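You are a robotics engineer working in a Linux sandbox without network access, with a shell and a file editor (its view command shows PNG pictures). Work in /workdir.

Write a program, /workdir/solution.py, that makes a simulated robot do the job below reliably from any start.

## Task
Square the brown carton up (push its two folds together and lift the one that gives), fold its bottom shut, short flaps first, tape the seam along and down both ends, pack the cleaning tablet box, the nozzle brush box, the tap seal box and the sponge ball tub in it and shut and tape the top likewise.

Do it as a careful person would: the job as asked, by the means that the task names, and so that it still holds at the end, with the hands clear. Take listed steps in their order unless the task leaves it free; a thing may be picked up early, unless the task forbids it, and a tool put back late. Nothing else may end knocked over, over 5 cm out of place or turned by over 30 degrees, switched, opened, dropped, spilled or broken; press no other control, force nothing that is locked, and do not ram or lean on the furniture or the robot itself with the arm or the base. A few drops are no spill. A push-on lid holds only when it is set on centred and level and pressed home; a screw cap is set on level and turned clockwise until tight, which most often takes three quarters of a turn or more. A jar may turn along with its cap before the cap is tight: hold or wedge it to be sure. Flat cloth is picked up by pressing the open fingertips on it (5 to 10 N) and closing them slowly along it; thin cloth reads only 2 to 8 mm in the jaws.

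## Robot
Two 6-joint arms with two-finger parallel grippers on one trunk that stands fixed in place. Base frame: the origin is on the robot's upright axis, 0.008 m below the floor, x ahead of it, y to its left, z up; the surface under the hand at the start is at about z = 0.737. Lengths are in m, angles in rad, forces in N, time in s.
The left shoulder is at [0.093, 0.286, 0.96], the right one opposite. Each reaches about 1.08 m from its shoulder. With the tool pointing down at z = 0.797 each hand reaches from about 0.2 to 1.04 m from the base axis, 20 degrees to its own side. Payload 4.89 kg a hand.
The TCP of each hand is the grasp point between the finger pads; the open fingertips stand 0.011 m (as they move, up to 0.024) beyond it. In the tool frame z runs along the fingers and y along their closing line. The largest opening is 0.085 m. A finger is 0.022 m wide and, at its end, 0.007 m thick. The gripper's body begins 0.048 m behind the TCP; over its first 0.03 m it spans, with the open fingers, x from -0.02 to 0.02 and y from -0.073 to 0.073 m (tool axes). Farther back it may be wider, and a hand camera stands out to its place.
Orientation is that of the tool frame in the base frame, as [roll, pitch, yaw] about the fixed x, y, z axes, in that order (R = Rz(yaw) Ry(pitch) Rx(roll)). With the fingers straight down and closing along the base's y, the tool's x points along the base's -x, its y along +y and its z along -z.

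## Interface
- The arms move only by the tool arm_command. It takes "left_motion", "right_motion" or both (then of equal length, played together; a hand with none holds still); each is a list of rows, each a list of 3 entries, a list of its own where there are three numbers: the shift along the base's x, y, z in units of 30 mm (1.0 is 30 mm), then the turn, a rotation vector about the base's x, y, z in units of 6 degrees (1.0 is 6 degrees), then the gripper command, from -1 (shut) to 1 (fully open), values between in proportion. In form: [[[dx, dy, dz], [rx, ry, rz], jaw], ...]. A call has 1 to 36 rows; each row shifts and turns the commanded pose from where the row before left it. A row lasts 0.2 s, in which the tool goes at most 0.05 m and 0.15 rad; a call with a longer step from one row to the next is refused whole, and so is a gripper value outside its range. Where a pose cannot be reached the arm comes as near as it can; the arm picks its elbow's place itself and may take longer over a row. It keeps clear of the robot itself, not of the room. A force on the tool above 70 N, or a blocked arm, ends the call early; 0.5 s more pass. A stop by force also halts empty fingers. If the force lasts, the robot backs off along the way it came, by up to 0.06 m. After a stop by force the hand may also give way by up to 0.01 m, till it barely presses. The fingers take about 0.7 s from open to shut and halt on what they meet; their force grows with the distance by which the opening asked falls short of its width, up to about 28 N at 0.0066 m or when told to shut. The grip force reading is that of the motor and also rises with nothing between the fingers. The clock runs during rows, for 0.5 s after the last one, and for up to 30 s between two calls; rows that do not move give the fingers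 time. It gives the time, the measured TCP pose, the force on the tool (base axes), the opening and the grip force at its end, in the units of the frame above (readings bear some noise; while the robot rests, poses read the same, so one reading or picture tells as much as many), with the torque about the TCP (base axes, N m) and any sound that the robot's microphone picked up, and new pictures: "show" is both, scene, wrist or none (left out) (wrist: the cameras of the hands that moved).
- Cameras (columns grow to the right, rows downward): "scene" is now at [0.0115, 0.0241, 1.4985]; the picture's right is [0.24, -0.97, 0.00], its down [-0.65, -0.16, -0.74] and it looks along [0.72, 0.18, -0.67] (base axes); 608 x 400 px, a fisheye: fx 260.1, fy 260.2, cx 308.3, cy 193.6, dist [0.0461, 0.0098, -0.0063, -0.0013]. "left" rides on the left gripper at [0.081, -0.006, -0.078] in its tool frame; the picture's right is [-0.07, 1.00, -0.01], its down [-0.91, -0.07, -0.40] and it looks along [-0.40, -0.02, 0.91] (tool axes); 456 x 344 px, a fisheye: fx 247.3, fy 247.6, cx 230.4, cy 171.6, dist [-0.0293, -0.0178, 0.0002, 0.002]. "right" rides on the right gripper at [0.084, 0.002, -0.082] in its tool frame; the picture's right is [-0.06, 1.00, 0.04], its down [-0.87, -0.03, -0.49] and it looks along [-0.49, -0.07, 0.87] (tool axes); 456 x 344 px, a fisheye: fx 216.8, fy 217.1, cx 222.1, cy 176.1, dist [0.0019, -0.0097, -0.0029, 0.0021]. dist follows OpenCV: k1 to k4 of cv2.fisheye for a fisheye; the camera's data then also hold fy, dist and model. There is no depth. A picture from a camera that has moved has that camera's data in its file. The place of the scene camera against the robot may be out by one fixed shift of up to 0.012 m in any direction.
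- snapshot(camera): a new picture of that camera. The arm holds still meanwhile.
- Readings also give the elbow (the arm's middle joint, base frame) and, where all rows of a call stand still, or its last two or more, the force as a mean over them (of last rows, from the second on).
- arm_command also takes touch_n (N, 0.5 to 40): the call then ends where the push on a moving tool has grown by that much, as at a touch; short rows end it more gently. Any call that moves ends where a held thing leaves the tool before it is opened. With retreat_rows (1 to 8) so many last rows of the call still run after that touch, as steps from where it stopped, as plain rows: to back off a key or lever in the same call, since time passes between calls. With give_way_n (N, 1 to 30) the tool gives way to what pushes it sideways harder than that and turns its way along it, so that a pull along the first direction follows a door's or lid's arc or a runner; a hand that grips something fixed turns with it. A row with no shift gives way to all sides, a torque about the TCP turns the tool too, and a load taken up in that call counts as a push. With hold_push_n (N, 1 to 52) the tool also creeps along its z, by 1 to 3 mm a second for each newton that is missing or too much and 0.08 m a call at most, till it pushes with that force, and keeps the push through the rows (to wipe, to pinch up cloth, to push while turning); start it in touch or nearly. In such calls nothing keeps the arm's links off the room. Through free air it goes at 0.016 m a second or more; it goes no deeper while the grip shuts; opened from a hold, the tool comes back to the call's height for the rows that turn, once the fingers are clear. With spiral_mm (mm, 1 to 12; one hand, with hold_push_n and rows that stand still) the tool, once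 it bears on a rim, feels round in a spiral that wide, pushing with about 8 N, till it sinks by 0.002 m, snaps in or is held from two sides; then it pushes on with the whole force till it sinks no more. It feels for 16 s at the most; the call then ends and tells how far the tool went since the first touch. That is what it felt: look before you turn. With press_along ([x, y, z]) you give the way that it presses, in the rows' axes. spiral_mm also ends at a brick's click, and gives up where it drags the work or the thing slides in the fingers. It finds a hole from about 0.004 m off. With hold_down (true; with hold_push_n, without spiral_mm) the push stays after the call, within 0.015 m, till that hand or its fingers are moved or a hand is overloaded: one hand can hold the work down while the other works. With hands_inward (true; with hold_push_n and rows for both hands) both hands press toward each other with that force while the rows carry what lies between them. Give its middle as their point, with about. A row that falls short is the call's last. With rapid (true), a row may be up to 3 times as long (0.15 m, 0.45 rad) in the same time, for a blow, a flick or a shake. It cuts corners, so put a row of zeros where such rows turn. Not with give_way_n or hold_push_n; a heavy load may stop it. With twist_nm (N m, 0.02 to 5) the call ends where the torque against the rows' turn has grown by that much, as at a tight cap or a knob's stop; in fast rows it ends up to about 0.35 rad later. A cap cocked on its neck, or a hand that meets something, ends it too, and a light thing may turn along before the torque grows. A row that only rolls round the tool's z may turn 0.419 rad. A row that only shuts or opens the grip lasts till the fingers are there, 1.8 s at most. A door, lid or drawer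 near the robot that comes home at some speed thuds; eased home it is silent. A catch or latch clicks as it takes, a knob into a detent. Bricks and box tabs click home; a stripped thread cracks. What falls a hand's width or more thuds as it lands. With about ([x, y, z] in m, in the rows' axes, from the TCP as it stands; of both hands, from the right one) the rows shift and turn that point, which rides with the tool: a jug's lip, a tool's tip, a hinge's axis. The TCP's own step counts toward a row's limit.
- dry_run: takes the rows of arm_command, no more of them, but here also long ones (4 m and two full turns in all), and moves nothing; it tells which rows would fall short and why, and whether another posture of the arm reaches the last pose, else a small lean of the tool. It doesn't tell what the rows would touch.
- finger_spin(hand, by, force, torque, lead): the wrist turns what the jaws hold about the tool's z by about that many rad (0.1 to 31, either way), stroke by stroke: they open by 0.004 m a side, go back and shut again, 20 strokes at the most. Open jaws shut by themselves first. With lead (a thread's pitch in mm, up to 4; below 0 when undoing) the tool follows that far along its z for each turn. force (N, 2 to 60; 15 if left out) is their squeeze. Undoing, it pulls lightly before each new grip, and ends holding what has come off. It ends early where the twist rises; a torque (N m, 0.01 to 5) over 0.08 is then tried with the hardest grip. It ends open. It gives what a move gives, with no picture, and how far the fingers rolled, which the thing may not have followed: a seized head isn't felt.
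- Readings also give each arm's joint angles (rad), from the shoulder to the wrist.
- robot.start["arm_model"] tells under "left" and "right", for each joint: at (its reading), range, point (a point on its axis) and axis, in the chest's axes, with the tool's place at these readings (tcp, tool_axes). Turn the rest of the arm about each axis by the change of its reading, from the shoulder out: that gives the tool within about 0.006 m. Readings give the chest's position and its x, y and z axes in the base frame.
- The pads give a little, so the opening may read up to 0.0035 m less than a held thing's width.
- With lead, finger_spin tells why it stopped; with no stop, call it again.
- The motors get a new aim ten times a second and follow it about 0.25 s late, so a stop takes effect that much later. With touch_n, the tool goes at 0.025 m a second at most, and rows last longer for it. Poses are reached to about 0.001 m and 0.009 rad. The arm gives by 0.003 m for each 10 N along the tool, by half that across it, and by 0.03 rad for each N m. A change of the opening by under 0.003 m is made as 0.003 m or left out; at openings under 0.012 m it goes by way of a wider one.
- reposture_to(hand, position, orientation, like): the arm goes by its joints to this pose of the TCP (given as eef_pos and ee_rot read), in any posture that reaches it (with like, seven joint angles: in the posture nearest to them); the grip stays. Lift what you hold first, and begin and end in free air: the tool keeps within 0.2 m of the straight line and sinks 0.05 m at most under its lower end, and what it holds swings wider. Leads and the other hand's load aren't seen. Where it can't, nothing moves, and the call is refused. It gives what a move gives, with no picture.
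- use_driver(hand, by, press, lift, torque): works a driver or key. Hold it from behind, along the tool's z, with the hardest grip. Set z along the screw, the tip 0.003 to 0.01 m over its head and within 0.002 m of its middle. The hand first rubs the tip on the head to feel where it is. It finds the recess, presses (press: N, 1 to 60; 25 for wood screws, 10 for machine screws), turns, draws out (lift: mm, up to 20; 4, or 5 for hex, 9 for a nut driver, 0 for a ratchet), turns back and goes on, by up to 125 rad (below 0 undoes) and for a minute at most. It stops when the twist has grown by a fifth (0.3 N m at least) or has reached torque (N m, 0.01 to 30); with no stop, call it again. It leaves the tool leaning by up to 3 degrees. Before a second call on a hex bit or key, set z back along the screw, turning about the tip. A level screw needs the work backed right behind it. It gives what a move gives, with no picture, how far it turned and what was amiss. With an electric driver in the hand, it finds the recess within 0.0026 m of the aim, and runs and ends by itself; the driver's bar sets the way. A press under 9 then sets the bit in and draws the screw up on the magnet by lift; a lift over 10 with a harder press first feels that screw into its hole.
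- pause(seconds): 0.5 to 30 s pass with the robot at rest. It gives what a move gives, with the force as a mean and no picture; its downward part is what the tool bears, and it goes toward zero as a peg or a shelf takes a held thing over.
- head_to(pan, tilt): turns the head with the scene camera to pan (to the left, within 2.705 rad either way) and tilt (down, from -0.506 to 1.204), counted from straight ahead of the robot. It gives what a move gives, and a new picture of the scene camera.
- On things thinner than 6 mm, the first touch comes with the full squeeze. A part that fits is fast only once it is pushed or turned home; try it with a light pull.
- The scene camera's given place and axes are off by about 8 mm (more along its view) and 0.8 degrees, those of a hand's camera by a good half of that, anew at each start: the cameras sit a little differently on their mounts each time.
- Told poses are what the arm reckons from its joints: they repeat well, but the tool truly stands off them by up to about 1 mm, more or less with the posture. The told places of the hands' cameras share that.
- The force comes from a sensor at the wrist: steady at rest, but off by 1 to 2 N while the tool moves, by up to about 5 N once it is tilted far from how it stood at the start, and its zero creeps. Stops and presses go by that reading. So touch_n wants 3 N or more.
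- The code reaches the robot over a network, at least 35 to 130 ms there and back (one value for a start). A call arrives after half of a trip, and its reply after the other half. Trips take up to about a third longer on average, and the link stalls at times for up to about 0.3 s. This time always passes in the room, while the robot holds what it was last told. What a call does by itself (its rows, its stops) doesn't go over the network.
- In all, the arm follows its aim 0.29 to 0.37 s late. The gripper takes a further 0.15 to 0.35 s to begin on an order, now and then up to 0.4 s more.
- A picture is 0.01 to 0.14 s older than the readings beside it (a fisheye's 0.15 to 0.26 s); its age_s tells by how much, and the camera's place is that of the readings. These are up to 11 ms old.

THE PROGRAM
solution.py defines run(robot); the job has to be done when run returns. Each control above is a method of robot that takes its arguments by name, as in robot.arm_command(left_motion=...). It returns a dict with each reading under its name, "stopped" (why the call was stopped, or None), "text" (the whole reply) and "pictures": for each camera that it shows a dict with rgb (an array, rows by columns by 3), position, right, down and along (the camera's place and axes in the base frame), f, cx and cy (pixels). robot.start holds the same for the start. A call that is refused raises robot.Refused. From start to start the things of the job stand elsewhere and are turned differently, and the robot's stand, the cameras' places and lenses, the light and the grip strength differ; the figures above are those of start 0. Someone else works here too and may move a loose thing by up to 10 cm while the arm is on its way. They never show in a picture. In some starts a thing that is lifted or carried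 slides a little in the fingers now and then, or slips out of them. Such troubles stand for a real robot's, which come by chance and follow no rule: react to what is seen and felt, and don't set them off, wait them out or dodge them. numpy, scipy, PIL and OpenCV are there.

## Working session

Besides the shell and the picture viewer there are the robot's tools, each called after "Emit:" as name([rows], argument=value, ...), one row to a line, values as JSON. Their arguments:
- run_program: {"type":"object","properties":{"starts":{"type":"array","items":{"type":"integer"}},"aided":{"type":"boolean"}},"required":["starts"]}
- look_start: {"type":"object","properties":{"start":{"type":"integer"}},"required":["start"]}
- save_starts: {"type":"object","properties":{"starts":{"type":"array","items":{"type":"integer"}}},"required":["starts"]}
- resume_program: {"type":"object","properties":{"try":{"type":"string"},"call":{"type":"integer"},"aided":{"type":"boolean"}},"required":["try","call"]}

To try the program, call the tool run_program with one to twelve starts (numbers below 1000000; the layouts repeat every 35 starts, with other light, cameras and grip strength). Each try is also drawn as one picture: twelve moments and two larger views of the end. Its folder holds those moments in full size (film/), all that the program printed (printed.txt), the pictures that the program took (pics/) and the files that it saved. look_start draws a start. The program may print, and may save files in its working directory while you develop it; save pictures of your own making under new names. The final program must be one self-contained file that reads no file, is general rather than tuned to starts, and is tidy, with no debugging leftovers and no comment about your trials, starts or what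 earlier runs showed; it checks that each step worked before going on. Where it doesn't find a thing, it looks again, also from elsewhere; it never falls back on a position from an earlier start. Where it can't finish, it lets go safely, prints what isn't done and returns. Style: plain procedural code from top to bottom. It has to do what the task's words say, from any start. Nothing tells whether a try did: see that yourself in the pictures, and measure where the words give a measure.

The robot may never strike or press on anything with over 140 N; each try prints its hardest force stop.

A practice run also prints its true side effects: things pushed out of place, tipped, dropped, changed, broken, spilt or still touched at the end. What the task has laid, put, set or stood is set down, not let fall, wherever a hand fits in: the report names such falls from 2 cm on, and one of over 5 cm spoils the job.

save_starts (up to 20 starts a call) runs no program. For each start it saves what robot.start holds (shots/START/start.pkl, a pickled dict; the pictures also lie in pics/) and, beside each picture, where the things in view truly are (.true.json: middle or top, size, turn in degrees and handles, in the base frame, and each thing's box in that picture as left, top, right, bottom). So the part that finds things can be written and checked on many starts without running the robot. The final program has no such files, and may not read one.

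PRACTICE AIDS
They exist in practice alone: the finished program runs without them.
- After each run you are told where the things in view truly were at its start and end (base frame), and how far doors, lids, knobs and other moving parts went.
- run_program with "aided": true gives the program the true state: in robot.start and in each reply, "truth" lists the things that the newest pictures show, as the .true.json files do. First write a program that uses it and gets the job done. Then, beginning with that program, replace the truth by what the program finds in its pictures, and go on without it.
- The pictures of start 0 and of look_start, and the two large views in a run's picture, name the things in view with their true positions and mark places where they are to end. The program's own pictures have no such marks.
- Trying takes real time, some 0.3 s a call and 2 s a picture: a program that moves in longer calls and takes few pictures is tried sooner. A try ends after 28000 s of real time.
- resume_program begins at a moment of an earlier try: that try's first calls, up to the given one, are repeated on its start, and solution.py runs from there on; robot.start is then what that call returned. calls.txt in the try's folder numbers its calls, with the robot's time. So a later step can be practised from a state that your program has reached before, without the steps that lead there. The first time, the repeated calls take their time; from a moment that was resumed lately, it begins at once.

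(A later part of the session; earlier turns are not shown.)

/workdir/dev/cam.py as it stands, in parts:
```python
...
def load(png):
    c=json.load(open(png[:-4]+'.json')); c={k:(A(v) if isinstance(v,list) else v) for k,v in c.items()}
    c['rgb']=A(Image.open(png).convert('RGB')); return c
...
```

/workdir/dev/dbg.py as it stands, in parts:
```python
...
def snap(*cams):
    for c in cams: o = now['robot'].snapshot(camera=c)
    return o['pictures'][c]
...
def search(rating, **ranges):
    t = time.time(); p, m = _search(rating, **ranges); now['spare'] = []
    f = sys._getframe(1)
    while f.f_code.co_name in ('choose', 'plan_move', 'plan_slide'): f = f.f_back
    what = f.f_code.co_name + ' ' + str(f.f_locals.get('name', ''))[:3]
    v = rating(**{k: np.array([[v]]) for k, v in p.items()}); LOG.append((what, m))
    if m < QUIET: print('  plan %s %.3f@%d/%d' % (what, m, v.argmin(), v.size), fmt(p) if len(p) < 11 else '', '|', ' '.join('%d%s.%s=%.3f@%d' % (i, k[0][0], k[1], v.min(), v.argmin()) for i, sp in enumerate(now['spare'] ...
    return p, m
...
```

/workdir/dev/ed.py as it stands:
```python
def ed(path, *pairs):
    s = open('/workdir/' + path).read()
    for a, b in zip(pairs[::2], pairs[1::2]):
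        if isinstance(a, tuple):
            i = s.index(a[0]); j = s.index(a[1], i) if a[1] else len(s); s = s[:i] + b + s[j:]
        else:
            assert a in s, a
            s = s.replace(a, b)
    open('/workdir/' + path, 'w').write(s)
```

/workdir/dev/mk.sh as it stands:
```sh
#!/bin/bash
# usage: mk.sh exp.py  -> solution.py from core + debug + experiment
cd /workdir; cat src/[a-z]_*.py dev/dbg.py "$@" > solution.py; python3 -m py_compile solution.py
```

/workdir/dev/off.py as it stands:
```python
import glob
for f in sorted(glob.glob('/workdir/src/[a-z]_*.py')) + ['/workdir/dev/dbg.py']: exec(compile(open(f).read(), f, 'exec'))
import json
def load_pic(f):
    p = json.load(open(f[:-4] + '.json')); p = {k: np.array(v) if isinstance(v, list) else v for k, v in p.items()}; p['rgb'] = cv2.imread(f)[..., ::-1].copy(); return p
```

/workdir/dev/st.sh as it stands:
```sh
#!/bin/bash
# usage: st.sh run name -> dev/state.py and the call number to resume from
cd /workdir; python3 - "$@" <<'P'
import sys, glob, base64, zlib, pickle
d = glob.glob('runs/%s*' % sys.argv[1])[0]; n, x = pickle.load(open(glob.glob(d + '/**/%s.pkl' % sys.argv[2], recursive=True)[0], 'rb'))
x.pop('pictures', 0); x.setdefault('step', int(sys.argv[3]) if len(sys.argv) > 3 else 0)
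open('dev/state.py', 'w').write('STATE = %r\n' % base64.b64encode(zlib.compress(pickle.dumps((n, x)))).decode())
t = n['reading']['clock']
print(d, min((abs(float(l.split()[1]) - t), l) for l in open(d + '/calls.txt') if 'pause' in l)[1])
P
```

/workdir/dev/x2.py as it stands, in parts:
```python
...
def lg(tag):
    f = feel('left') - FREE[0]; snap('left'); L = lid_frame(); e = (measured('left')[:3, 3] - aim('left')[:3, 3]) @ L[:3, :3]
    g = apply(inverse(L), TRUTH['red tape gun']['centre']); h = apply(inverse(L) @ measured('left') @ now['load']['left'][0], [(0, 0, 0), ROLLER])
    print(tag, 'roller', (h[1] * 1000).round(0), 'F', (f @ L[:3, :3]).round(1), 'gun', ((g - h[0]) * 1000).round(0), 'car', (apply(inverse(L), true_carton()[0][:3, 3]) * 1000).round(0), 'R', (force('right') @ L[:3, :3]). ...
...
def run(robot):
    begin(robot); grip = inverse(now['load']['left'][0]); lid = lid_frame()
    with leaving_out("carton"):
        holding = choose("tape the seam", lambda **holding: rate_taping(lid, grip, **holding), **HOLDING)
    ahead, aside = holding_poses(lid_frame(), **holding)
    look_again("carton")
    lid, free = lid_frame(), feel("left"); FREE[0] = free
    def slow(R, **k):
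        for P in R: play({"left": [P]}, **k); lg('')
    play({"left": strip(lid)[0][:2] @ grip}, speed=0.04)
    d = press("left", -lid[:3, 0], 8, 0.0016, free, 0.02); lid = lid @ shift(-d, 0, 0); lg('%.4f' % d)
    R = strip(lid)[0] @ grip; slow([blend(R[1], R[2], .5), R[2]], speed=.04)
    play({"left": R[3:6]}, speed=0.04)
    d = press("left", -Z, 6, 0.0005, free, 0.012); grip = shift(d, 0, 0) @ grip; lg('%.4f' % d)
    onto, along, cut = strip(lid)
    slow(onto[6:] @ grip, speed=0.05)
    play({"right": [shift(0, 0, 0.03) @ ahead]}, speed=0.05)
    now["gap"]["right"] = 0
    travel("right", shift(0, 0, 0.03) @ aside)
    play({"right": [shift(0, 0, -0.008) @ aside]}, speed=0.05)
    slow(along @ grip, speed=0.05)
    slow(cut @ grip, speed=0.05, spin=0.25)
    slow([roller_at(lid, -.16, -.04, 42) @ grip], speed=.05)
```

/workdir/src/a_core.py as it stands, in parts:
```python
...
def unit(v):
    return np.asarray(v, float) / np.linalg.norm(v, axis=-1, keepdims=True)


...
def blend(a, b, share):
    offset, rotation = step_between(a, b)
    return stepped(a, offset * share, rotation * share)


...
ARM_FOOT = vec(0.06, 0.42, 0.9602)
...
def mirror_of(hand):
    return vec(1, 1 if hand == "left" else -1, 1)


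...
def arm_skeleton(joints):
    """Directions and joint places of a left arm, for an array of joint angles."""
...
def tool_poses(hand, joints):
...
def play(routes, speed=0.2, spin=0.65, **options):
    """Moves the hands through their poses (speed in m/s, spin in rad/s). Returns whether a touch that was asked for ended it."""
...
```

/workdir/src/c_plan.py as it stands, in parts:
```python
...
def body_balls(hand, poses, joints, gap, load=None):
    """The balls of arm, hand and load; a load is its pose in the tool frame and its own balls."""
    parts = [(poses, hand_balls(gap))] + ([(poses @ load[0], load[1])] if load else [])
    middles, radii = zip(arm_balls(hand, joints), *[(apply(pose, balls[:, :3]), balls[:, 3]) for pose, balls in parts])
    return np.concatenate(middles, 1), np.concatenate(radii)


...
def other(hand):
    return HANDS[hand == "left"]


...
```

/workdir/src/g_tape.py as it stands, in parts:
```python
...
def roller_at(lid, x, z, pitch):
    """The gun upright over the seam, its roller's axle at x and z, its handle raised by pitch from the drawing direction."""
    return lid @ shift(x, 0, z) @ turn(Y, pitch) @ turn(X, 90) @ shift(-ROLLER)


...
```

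Emit:
run_program(starts=[10], aided=true)

```text
start 10: the program ran to its end; ended at 214 s after 391 calls; force stops 0; side effects: none; picture: runs/086_start10/film.png
truly, at the start (base frame, m): brown carton middle [0.481, 0.391, 0.74], turned -93.0 degrees; cleaning tablet box middle [0.36, 0.56, 0.756], turned -95.0 degrees; brown carton inside top [0.436, 0.393, 0.817], turned -93.0 degrees; nozzle brush box middle [0.559, 0.633, 0.752], turned -84.0 degrees; tap seal box middle [0.471, 0.6, 0.752], turned 17.0 degrees; sponge ball tub middle [0.469, 0.69, 0.758], turned 38.0 degrees; red tape gun middle [0.469, 0.046, 0.768], turned -31.0 degrees; brown carton left bottom flap middle [0.397, 0.43, 0.747], turned to 0.0 degrees (shut 90.0, open 0.0); brown carton left wall middle [0.482, 0.426, 0.747], turned to 2.0 degrees (shut 90.0, open 0.0); brown carton front bottom flap middle [0.392, 0.395, 0.74], turned to 0.0 degrees (shut 90.0, open 0.0); brown carton left top flap middle [0.567, 0.422, 0.747], turned to 0.0 degrees (shut 90.0, open 0.0); brown carton back wall middle [0.474, 0.241, 0.749], turned to 178.0 degrees (shut 90.0, open 0.0); brown carton back bottom flap middle [0.385, 0.245, 0.749], turned to 0.0 degrees (shut 90.0, open 0.0); brown carton back top flap middle [0.562, 0.237, 0.749], turned to 0.0 degrees (shut 90.0, open 0.0); brown carton front top flap middle [0.569, 0.387, 0.74], turned to 0.0 degrees (shut 90.0, open 0.0)
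truly, at the end (base frame, m): brown carton middle [0.481, 0.391, 0.74], turned -93.0 degrees; cleaning tablet box middle [0.36, 0.56, 0.756], turned -95.0 degrees; brown carton inside top [0.436, 0.393, 0.817], turned -93.0 degrees; nozzle brush box middle [0.559, 0.633, 0.752], turned -84.0 degrees; tap seal box middle [0.471, 0.6, 0.752], turned 17.0 degrees; sponge ball tub middle [0.469, 0.69, 0.758], turned 38.0 degrees; brown carton left bottom flap middle [0.397, 0.43, 0.747], turned to 0.0 degrees (shut 90.0, open 0.0); brown carton left wall middle [0.482, 0.426, 0.747], turned to 2.0 degrees (shut 90.0, open 0.0); brown carton front bottom flap middle [0.392, 0.395, 0.74], turned to 0.0 degrees (shut 90.0, open 0.0); brown carton left top flap middle [0.567, 0.422, 0.747], turned to 0.0 degrees (shut 90.0, open 0.0); brown carton front top flap middle [0.569, 0.387, 0.74], turned to 0.0 degrees (shut 90.0, open 0.0); brown carton back bottom flap middle [0.385, 0.245, 0.749], turned to 0.0 degrees (shut 90.0, open 0.0); brown carton back wall middle [0.474, 0.241, 0.749], turned to 178.0 degrees (shut 90.0, open 0.0); red tape gun middle [0.469, 0.046, 0.768], turned -31.0 degrees; brown carton back top flap middle [0.562, 0.237, 0.749], turned to 0.0 degrees (shut 90.0, open 0.0)
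truly, parts that move: brown carton left bottom flap turns from 90 (shut) to 0 (open) degrees: 0 at the start, 0 to 0 on the way, 0 at the end; brown carton left wall turns from 90 (shut) to 0 (open) degrees: 2 at the start, 2 to 2 on the way, 2 at the end; brown carton front bottom flap turns from 90 (shut) to 0 (open) degrees: 0 at the start, 0 to 0 on the way, 0 at the end; brown carton left top flap turns from 90 (shut) to 0 (open) degrees: 0 at the start, 0 to 0 on the way, 0 at the end; brown carton back wall turns from 90 (shut) to 0 (open) degrees: 178 at the start, 178 to 178 on the way, 178 at the end; brown carton back bottom flap turns from 90 (shut) to 0 (open) degrees: 0 at the start, 0 to 0 on the way, 0 at the end; brown carton back top flap turns from 90 (shut) to 0 (open) degrees: 0 at the start, 0 to 0 on the way, 0 at the end; brown carton front top flap turns from 90 (shut) to 0 (open) degrees: 0 at the start, 0 to 0 on the way, 0 at the end
360 right hand would fall short: row 34, 35, 36 (row 34: the arm would meet the other arm; short by 0.006 m and 0.017 rad; no clear posture reaches the last pose from here; it does with the tool turned by [0.07, 0.244, 0.035] rad about the base axes)
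```

```bash
cd /workdir && export OMP_NUM_THREADS=1 OPENBLAS_NUM_THREADS=1 && cat > dev/p1.py <<'E'
exec(open('/workdir/dev/looks.py').read())
import collections
D=pickle.load(open('runs/086_start10/probe.pkl','rb')); why=collections.Counter(); E=[]
for h,Q,qo,gap,t in D:
    m=re.search(r'\(row (\d+): ([^;]*);',t); why[m[2] if m else t[:30]]+=1
    if m and 'other arm' in m[2] and int(m[1])>13: E.append((h,Q[int(m[1])-1],qo,gap))
def pair(e):
    h,q,qo,gap=e; (a,ra),(b,rb)=[body_balls(k,tool_poses(k,j[None]),j[None],gap[k]) for k,j in ((h,q),(other(h),qo))]
    d=np.linalg.norm(a[0][:,None]-b[0],axis=-1)-ra[:,None]-rb; return d.min(),*sorted(np.unravel_index(d.argmin(),d.shape))
if __name__=='__main__':
  print(why); G=collections.defaultdict(list)
  def part(i): return 'up' if i<7 else 'uE' if i<8 else 'el' if i<12 else 'fa' if i<21 else 'w0' if i<23 else 'w1' if i<27 else 'w2' if i<31 else 'w3' if i<36 else 'tip' if i<42 else 'kn' if i<46 else 'body' if i<47 else 'cam'
  for e in E:
    d,i,j=pair(e); G[part(i),part(j)].append(round(1000*d))
  for k in sorted(G): print(*k,len(G[k]),*np.percentile(G[k],[0,50,100]).astype(int),end=' | ')
E
python3 dev/p1.py
```

```text
Counter({'the arm would meet the other arm': 195, 'every row is in reach': 165})
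cam cam 1 -11 -11 -11 | fa kn 1 1 1 1 | fa w3 3 -8 7 9 | kn cam 1 -10 -10 -10 | tip kn 1 1 1 1 | uE cam 2 -4 4 13 | uE w2 3 -5 0 6 | uE w3 18 0 9 40 | up kn 1 15 15 15 | up w1 1 28 28 28 | up w3 2 22 29 37 | w1 cam 1 -12 -12 -12 | w1 kn 7 -9 -5 22 | w1 tip 5 -10 -1 20 | w1 w2 1 -7 -7 -7 | w1 w3 8 -12 -8 -1 | w2 body 1 6 6 6 | w2 cam 2 -7 -3 1 | w2 kn 15 -10 -7 1 | w2 tip 7 -8 -4 1 | w2 w2 4 -11 -8 -7 | w2 w3 23 -11 -7 11 | w3 body 8 -7 1 11 | w3 cam 7 -13 -11 -9 | w3 kn 17 -11 -6 7 | w3 tip 26 -11 -4 4 | w3 w3 29 -13 -7 9 | 
```

```bash
cd /workdir && export OMP_NUM_THREADS=1 OPENBLAS_NUM_THREADS=1 && cat > dev/p2.py <<'E'
__name__='x'; exec(open('/workdir/dev/p1.py').read())
for e in E:
    d,i,j=pair(e)
    if d<.011 and i>11 or d<.005 : continue
    h,q,qo,gap=e; (a,ra),(b,rb)=[body_balls(k,tool_poses(k,j_[None]),j_[None],gap[k]) for k,j_ in ((h,q),(other(h),qo))]
    dd=np.linalg.norm(a[0][:,None]-b[0],axis=-1)-ra[:,None]-rb; u,v=np.unravel_index(dd.argmin(),dd.shape)
    k,qq,p,r=(h,q,b[0][v],rb[v]) if u<v else (other(h),qo,a[0][u],ra[u])
    inward,link,tool,elbow,wrist,kn,ce=[x[0] for x in arm_skeleton(qq[None])]; p=p*mirror_of(k)
    o,ax=(elbow,unit(elbow-ARM_FOOT)) if i<12 else (wrist,unit(wrist-elbow))
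    print('%d %d %d %s al%d in%d sd%d r%d'%(1000*d,i,j,k[0],*(1000*(p-o)@np.array([ax,inward,np.cross(ax,inward)]).T),1000*r),end=' | ')
E
python3 dev/p2.py
```

```text
30 7 31 l al0 in217 sd107 r43 | 22 6 31 l al-47 in143 sd124 r43 | 11 7 31 l al59 in152 sd96 r43 | 16 7 31 l al46 in187 sd98 r43 | 25 7 31 l al27 in237 sd78 r43 | 37 6 31 l al-33 in211 sd117 r43 | 13 7 31 l al52 in171 sd99 r43 | 6 7 31 l al60 in178 sd83 r43 | 16 7 31 l al45 in216 sd79 r43 | 11 7 31 l al52 in196 sd84 r43 | 6 7 29 l al63 in167 sd84 r43 | 6 7 31 l al64 in165 sd84 r43 | 13 7 47 l al-3 in157 sd95 r24 | 7 7 32 l al78 in173 sd69 r43 | 22 23 42 r al74 in24 sd36 r16 | 5 7 31 r al82 in137 sd70 r43 | 20 23 36 r al31 in8 sd-67 r9 | 14 6 42 l al-51 in160 sd87 r16 | 14 23 41 r al31 in4 sd-70 r18 | 27 7 31 l al17 in233 sd89 r43 | 28 6 26 l al-71 in245 sd81 r45 | 39 7 31 l al-15 in274 sd44 r43 | 11 31 46 l al71 in237 sd-51 r40 | 
```

```bash
cd /workdir && export OMP_NUM_THREADS=1 OPENBLAS_NUM_THREADS=1 && python3 - <<'E'
import sys; sys.path.insert(0,'dev')
from ed import ed
ed('dev/x2.py',"    slow([roller_at(lid, -.16, -.04, 42) @ grip], speed=.05)\n","","snap('left');","snap('scene', 'left');","def slow(R, **k):\n        for P in R: play({\"left\": [P]}, **k); lg('')","def slow(R, **k):\n        play({\"left\": R}, **k); lg('')",
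'''slow([blend(R[1], R[2], .5), R[2]], speed=.04)
    play({"left": R[3:6]}, speed=0.04)''','slow(R[2:6], speed=.04)', '    slow(along @ grip',"    lg('aside'); slow(along @ grip")
E
dev/st.sh 085_start19 look040; dev/mk.sh dev/hy.py dev/x2.py dev/state.py; sed -n '288,322p' runs/085_start19/calls.txt | awk '{printf "%s:%s%s ", $1, $2, substr($4,1,1)}'
```

```text
runs/085_start19 289 838.4 s pause

288:837.3a 289:838.4p 290:838.5s 291:838.6s 292:838.8s 293:840.3p 294:842.6a 295:843.8p 296:847.0a 297:848.1p 298:849.1a 299:850.3p 300:851.3a 301:852.4p 302:853.5a 303:854.6p 304:855.6a 305:856.7p 306:858.5a 307:859.8a 308:861.0a 309:869.4a 310:877.4a 311:879.0a 312:887.0a 313:890.9a 314:893.3a 315:894.7a 316:903.2a 317:911.1a 318:919.3a 319:922.5a 320:931.6a 321:939.6a 322:947.5a 
```

```bash
cd /workdir && wc -l src/*.py dev/*.py && cat src/a_core.py
```

```text
   283 src/a_core.py
   122 src/b_things.py
   255 src/c_plan.py
   136 src/c_see.py
   156 src/c_track.py
   143 src/c_view.py
   158 src/d_carry.py
   191 src/e_turn.py
   123 src/f_fold.py
   173 src/g_tape.py
    80 src/i_pack.py
    59 src/z_run.py
    58 dev/aid.py
    33 dev/cam.py
   129 dev/dbg.py
    15 dev/e1.py
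    17 dev/e10.py
     8 dev/e2.py
    11 dev/e3.py
    15 dev/e4.py
    15 dev/e5.py
    10 dev/e6.py
    18 dev/e7.py
    20 dev/e8.py
     1 dev/e9.py
    23 dev/e_open.py
    30 dev/e_square.py
     9 dev/ed.py
    35 dev/fake.py
    69 dev/hy.py
    32 dev/lay.py
    41 dev/lib0.py
     9 dev/lk.py
    61 dev/looks.py
     9 dev/mont.py
     5 dev/off.py
   100 dev/old_see.py
    50 dev/old_turn.py
    39 dev/old_upright.py
    15 dev/p1.py
    10 dev/p2.py
    11 dev/pics.py
    50 dev/room.py
     3 dev/rw.py
     9 dev/sh.py
     1 dev/state.py
    18 dev/t1.py
    19 dev/t10.py
    28 dev/t11.py
     6 dev/t12.py
    11 dev/t2.py
    28 dev/t3.py
    25 dev/t4.py
    14 dev/t5.py
     4 dev/t6.py
     5 dev/t7.py
    12 dev/t8.py
    16 dev/t9.py
    28 dev/v1.py
    13 dev/v2.py
    21 dev/v3.py
    12 dev/v4.py
     9 dev/v5.py
    14 dev/v6.py
    15 dev/v7.py
    57 dev/x.py
    24 dev/x1.py
    27 dev/x2.py
    28 dev/x3.py
  3274 total
import math
from contextlib import contextmanager

import cv2
import numpy as np
from scipy.ndimage import distance_transform_edt
from scipy.spatial.transform import Rotation

HANDS = ("left", "right")
SIDE = {"left": -1, "right": 1}
X, Y, Z = np.eye(3)
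DOWN = np.diag([1.0, -1, -1, 1])
OPEN = 0.085
FINGERTIPS = np.array([0.011, 0.007])  # Half the width and half the thickness of the shut fingers' end.

# What the program knows as it goes: the robot, its last readings and aims, and the things found.
now = {}


# ---------------------------------------------------------------- geometry

def vec(*values):
    return np.array(values, float)


def unit(v):
    return np.asarray(v, float) / np.linalg.norm(v, axis=-1, keepdims=True)


def shift(*offset):
    """The 4x4 shift by a vector or by x, y and z. Like turn, it gives an array of poses for an array of values."""
    offset = np.stack(np.broadcast_arrays(*offset), -1) if len(offset) == 3 else np.asarray(offset[0], float)
    pose = np.zeros(offset.shape[:-1] + (4, 4)) + np.eye(4)
    pose[..., :3, 3] = offset
    return pose


def turn(axis, degrees):
    """The 4x4 turn about an axis."""
    x, y, z = unit(axis)
    cross = np.array([[0, -z, y, 0], [z, 0, -x, 0], [-y, x, 0, 0], [0, 0, 0, 0]])
    angle = np.radians(degrees)[..., None, None]
    return np.eye(4) + np.sin(angle) * cross + (1 - np.cos(angle)) * (cross @ cross)


def sin(degrees):
    return np.sin(np.radians(degrees))


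def cos(degrees):
    return np.cos(np.radians(degrees))


def frame(point, z_axis, x_hint):
    """The pose at a point with this z axis and with its x axis as near to the hint as may be."""
    z = unit(z_axis)
    x = unit(x_hint - z * np.dot(x_hint, z))
    pose = shift(point)
    pose[:3, :3] = np.column_stack([x, np.cross(z, x), z])
    return pose


def inverse(pose):
    return np.linalg.inv(pose)


def apply(pose, points):
    """Points given in a frame, or in each of an array of frames, as seen from outside it."""
    points = np.asarray(points, float)
    return points @ np.swapaxes(pose[..., :3, :3], -1, -2) + (pose[..., None, :3, 3] if points.ndim > 1 else pose[..., :3, 3])


def heading(direction):
    return math.degrees(math.atan2(direction[1], direction[0]))


def wrap(degrees, period=360):
    return (degrees + period / 2) % period - period / 2


def step_between(a, b):
    """The shift and the rotation vector, in base axes, from one pose to another."""
    return b[:3, 3] - a[:3, 3], Rotation.from_matrix(b[:3, :3] @ a[:3, :3].T).as_rotvec()


def stepped(pose, offset, rotation):
    moved = shift(pose[:3, 3] + offset)
    moved[:3, :3] = Rotation.from_rotvec(rotation).as_matrix() @ pose[:3, :3]
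    return moved


def blend(a, b, share):
    offset, rotation = step_between(a, b)
    return stepped(a, offset * share, rotation * share)


# ---------------------------------------------------------------- arm model
# The right arm is the mirror image of the left one, so both are worked out as a left arm.

ARM_FOOT = vec(0.06, 0.42, 0.9602)
UPPER_ARM, FOREARM, WRIST_ASIDE, WRIST_AHEAD, WRIST_TO_TCP = 0.425, 0.392, 0.134, 0.1, 0.242
JOINT_LOW = vec(-2.967, -1.658, 0.035, -1.152, 0.15, -3.054)
JOINT_HIGH = vec(2.967, 1.955, 2.72, 4.765, 2.65, 3.054)


def mirror_of(hand):
    return vec(1, 1 if hand == "left" else -1, 1)


def solve_joints(hand, poses):
    """Joint angles (elbow up) for an array of tool poses, and how much reach is left at each."""
    m = mirror_of(hand)
    axes = poses[:, :3, :3] * m[:, None] * m
    centre = poses[:, :3, 3] * m - WRIST_TO_TCP * axes[:, :, 2] - ARM_FOOT
    radius = np.hypot(centre[:, 0], centre[:, 1])
    aside = np.arcsin(np.minimum(WRIST_ASIDE / radius, 1))
    swing = np.arctan2(centre[:, 1], centre[:, 0]) + aside
    c, s = np.cos(swing)[:, None], np.sin(swing)[:, None]
    axes = axes * vec(-1, 1, -1)
    ahead, left, up = c * axes[:, 0] + s * axes[:, 1], c * axes[:, 1] - s * axes[:, 0], axes[:, 2]
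    pitch = np.arctan2(ahead[:, 2], up[:, 2])
    out = radius * np.cos(aside) - WRIST_AHEAD * np.cos(pitch)
    high = centre[:, 2] + WRIST_AHEAD * np.sin(pitch)
    span = np.hypot(out, high)
    elbow = np.arccos(np.clip((span ** 2 - UPPER_ARM ** 2 - FOREARM ** 2) / (2 * UPPER_ARM * FOREARM), -1, 1))
    lift = np.arctan2(out, high) - np.arctan2(FOREARM * np.sin(elbow), UPPER_ARM + FOREARM * np.cos(elbow))
    joints = np.column_stack([-swing, lift, elbow, (lift + elbow - pitch + 1.33) % (2 * np.pi) - 1.33,
                              np.arccos(np.clip(left[:, 2], -1, 1)), np.arctan2(left[:, 0], left[:, 1])])
    return joints, np.minimum(UPPER_ARM + FOREARM - span, radius - WRIST_ASIDE - 0.02)


def arm_skeleton(joints):
    """Directions and joint places of a left arm, for an array of joint angles."""
    q = joints[:, :, None]
    ahead = np.cos(q[:, 0]) * X - np.sin(q[:, 0]) * Y
    inward = np.cross(ahead, Z)
    elbow = ARM_FOOT + UPPER_ARM * (np.sin(q[:, 1]) * ahead + np.cos(q[:, 1]) * Z)
    slope = q[:, 1] + q[:, 2]
    wrist = elbow + FOREARM * (np.sin(slope) * ahead + np.cos(slope) * Z)
    link = np.cos(slope - q[:, 3]) * ahead - np.sin(slope - q[:, 3]) * Z
    tool = np.cos(q[:, 4]) * inward + np.sin(q[:, 4]) * np.cross(link, inward)
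    knuckle = wrist + WRIST_ASIDE * inward
    return inward, link, tool, elbow, wrist, knuckle, knuckle + WRIST_AHEAD * link


def tool_poses(hand, joints):
    _, link, tool, _, _, _, centre = arm_skeleton(joints)
    roll = joints[:, 5:]
    x = np.sin(roll) * np.cross(tool, link) - np.cos(roll) * link
    m = mirror_of(hand)
    poses = np.tile(np.eye(4), (len(joints), 1, 1))
    poses[:, :3] = np.stack([x * m, np.cross(tool * m, x * m), tool * m, (centre + WRIST_TO_TCP * tool) * m], -1)
    return poses


def arm_balls(hand, joints):
    """Balls that cover the links, for an array of joint angles: their middles and their radii."""
    inward, link, tool, elbow, wrist, knuckle, centre = arm_skeleton(joints)
    rods = [(ARM_FOOT + 0.14 * inward, elbow + 0.14 * inward, 0.06, 8),
            (elbow - 0.005 * inward, elbow + 0.09 * inward, 0.06, 3),
            (elbow + 0.007 * inward, wrist + 0.007 * inward, 0.043, 11),
            (wrist - 0.028 * inward, knuckle, 0.045, 5),
            (knuckle - 0.02 * link, centre, 0.043, 4),
            (centre - 0.025 * tool, centre + 0.13 * tool, 0.043, 5)]
    middles = [a + (b - a) * share for a, b, _, count in rods for share in np.linspace(0, 1, count)]
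    radii = [radius for _, _, radius, count in rods for _ in range(count)]
    return np.stack(middles, 1) * mirror_of(hand), np.array(radii)


def box_distance(points, pose, low, high):
    """Signed distance from points to a box that spans low..high in the given frame."""
    x, y, z = np.moveaxis(np.abs(apply(inverse(pose @ shift((high + low) / 2)), points)) - (high - low) / 2, -1, 0)
    outside = np.sqrt(np.maximum(x, 0) ** 2 + np.maximum(y, 0) ** 2 + np.maximum(z, 0) ** 2)
    return outside + np.minimum(np.maximum(np.maximum(x, y), z), 0)


# ---------------------------------------------------------------- moving

def begin(robot):
    now.clear()
    now.update({"robot": robot, "reading": robot.start, "aim": {}, "gap": {}, "load": dict.fromkeys(HANDS), "held": None,
                "things": {}, "left out": (), "packed": {}, "mounts": dict.fromkeys(CAMERAS, np.eye(4))})
    now["shapes"] = {"carton": vec(2, *[0] * 8), "gun": vec(), "leaflet": vec(), **{name: vec(*SIZES[name]) / 2 for name in GOODS}}
    for hand in HANDS:
        now["aim"][hand] = measured(hand)
        now["gap"][hand] = min(opening(hand), OPEN)


def measured(hand):
    pose = shift(now["reading"][hand + "_eef_pos"])
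    pose[:3, :3] = Rotation.from_euler("xyz", now["reading"][hand + "_ee_rot"]).as_matrix()
    return pose


def aim(hand):
    return now["aim"][hand].copy()


def force(hand):
    return vec(*now["reading"][hand + "_wrist_force"])


def opening(hand):
    return now["reading"][hand + "_gripper_width"]


def squeeze(hand):
    return now["reading"][hand + "_finger_force"]


def joints_of(hand):
    return np.delete(vec(*now["reading"][hand + "_joint angles"]), 2)


def fill_in(starts, routes, stride, swing):
    """Splits the routes of one or both hands into equally many small steps."""
    steps = {hand: [] for hand in routes}
    last = dict(starts)
    for index in range(max(len(route) for route in routes.values())):
        goals = {hand: route[min(index, len(route) - 1)] for hand, route in routes.items()}
        legs = {hand: step_between(last[hand], goals[hand]) for hand in routes}
        length = max(max(np.linalg.norm(offset) / stride, np.linalg.norm(rotation) / swing)
                     for offset, rotation in legs.values())
        count = max(1, math.ceil(length - 1e-6))
        for hand, (offset, rotation) in legs.items():
            steps[hand] += [stepped(last[hand], offset * k / count, rotation * k / count) for k in range(1, count + 1)]
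        last.update(goals)
    return steps


def play(routes, speed=0.2, spin=0.65, **options):
    """Moves the hands through their poses (speed in m/s, spin in rad/s). Returns whether a touch that was asked for ended it."""
    steps = fill_in(now["aim"], routes, speed * 0.2, spin * 0.2)
    leader = next(iter(steps))
    for first in range(0, len(steps[leader]), 36):
        motions = {}
        for hand, poses in steps.items():
            rows = motions[hand + "_motion"] = []
            for pose in poses[first:first + 36]:
                offset, rotation = step_between(now["aim"][hand], pose)
                rows.append([(offset / 0.03).tolist(), (np.degrees(rotation) / 6).tolist(),
                             float(2 * now["gap"][hand] / OPEN - 1)])
                now["aim"][hand] = pose
        now["reading"] = now["robot"].arm_command(**motions, **options)
        why = now["reading"]["stopped"] or ("out of reach" if "out of reach" in now["reading"]["text"] else None)
        if why:
            touched = "as much as was asked" in why
            now["aim"].update({hand: measured(hand) for hand in (steps if touched else HANDS)})
            if touched:
                return True
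            if "left the tool" not in why or any(now["load"][hand] for hand in steps):
                raise RuntimeError(f"a move was cut short: {why}")
            reached = first + np.abs(np.array(steps[leader][first:first + 36]) - aim(leader)).sum((1, 2)).argmin()
            return play({hand: poses[reached:] for hand, poses in steps.items()}, speed, spin, **options)
    return False


def set_gaps(**gaps):
    """Opens or shuts the jaws to these widths and waits for them."""
    now["gap"].update(gaps)
    play({hand: [aim(hand)] * 3 for hand in gaps})


def feel(hand):
    """The force on the resting hand, as a mean over a moment."""
    now["reading"] = now["robot"].pause(seconds=0.5)
    return force(hand)


def press(hand, direction, newtons, give, free, reach):
    """Edges the hand along a direction till it pushes with that force. Returns how far it went.

    Give is how far hand and work yield for each newton, and free is the force that the hand felt before it touched."""
    gone = 0.0
    for _ in range(8):
        missing = newtons - (free - feel(hand)) @ direction
        if -0.3 * newtons < missing < 0.15 * newtons:
            return gone
        gone += missing * give
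        if abs(gone) > reach:
            break
        play({hand: [shift(missing * give * direction) @ aim(hand)]}, speed=0.03)
    raise RuntimeError(f"the {hand} hand feels nothing where it should press")
```

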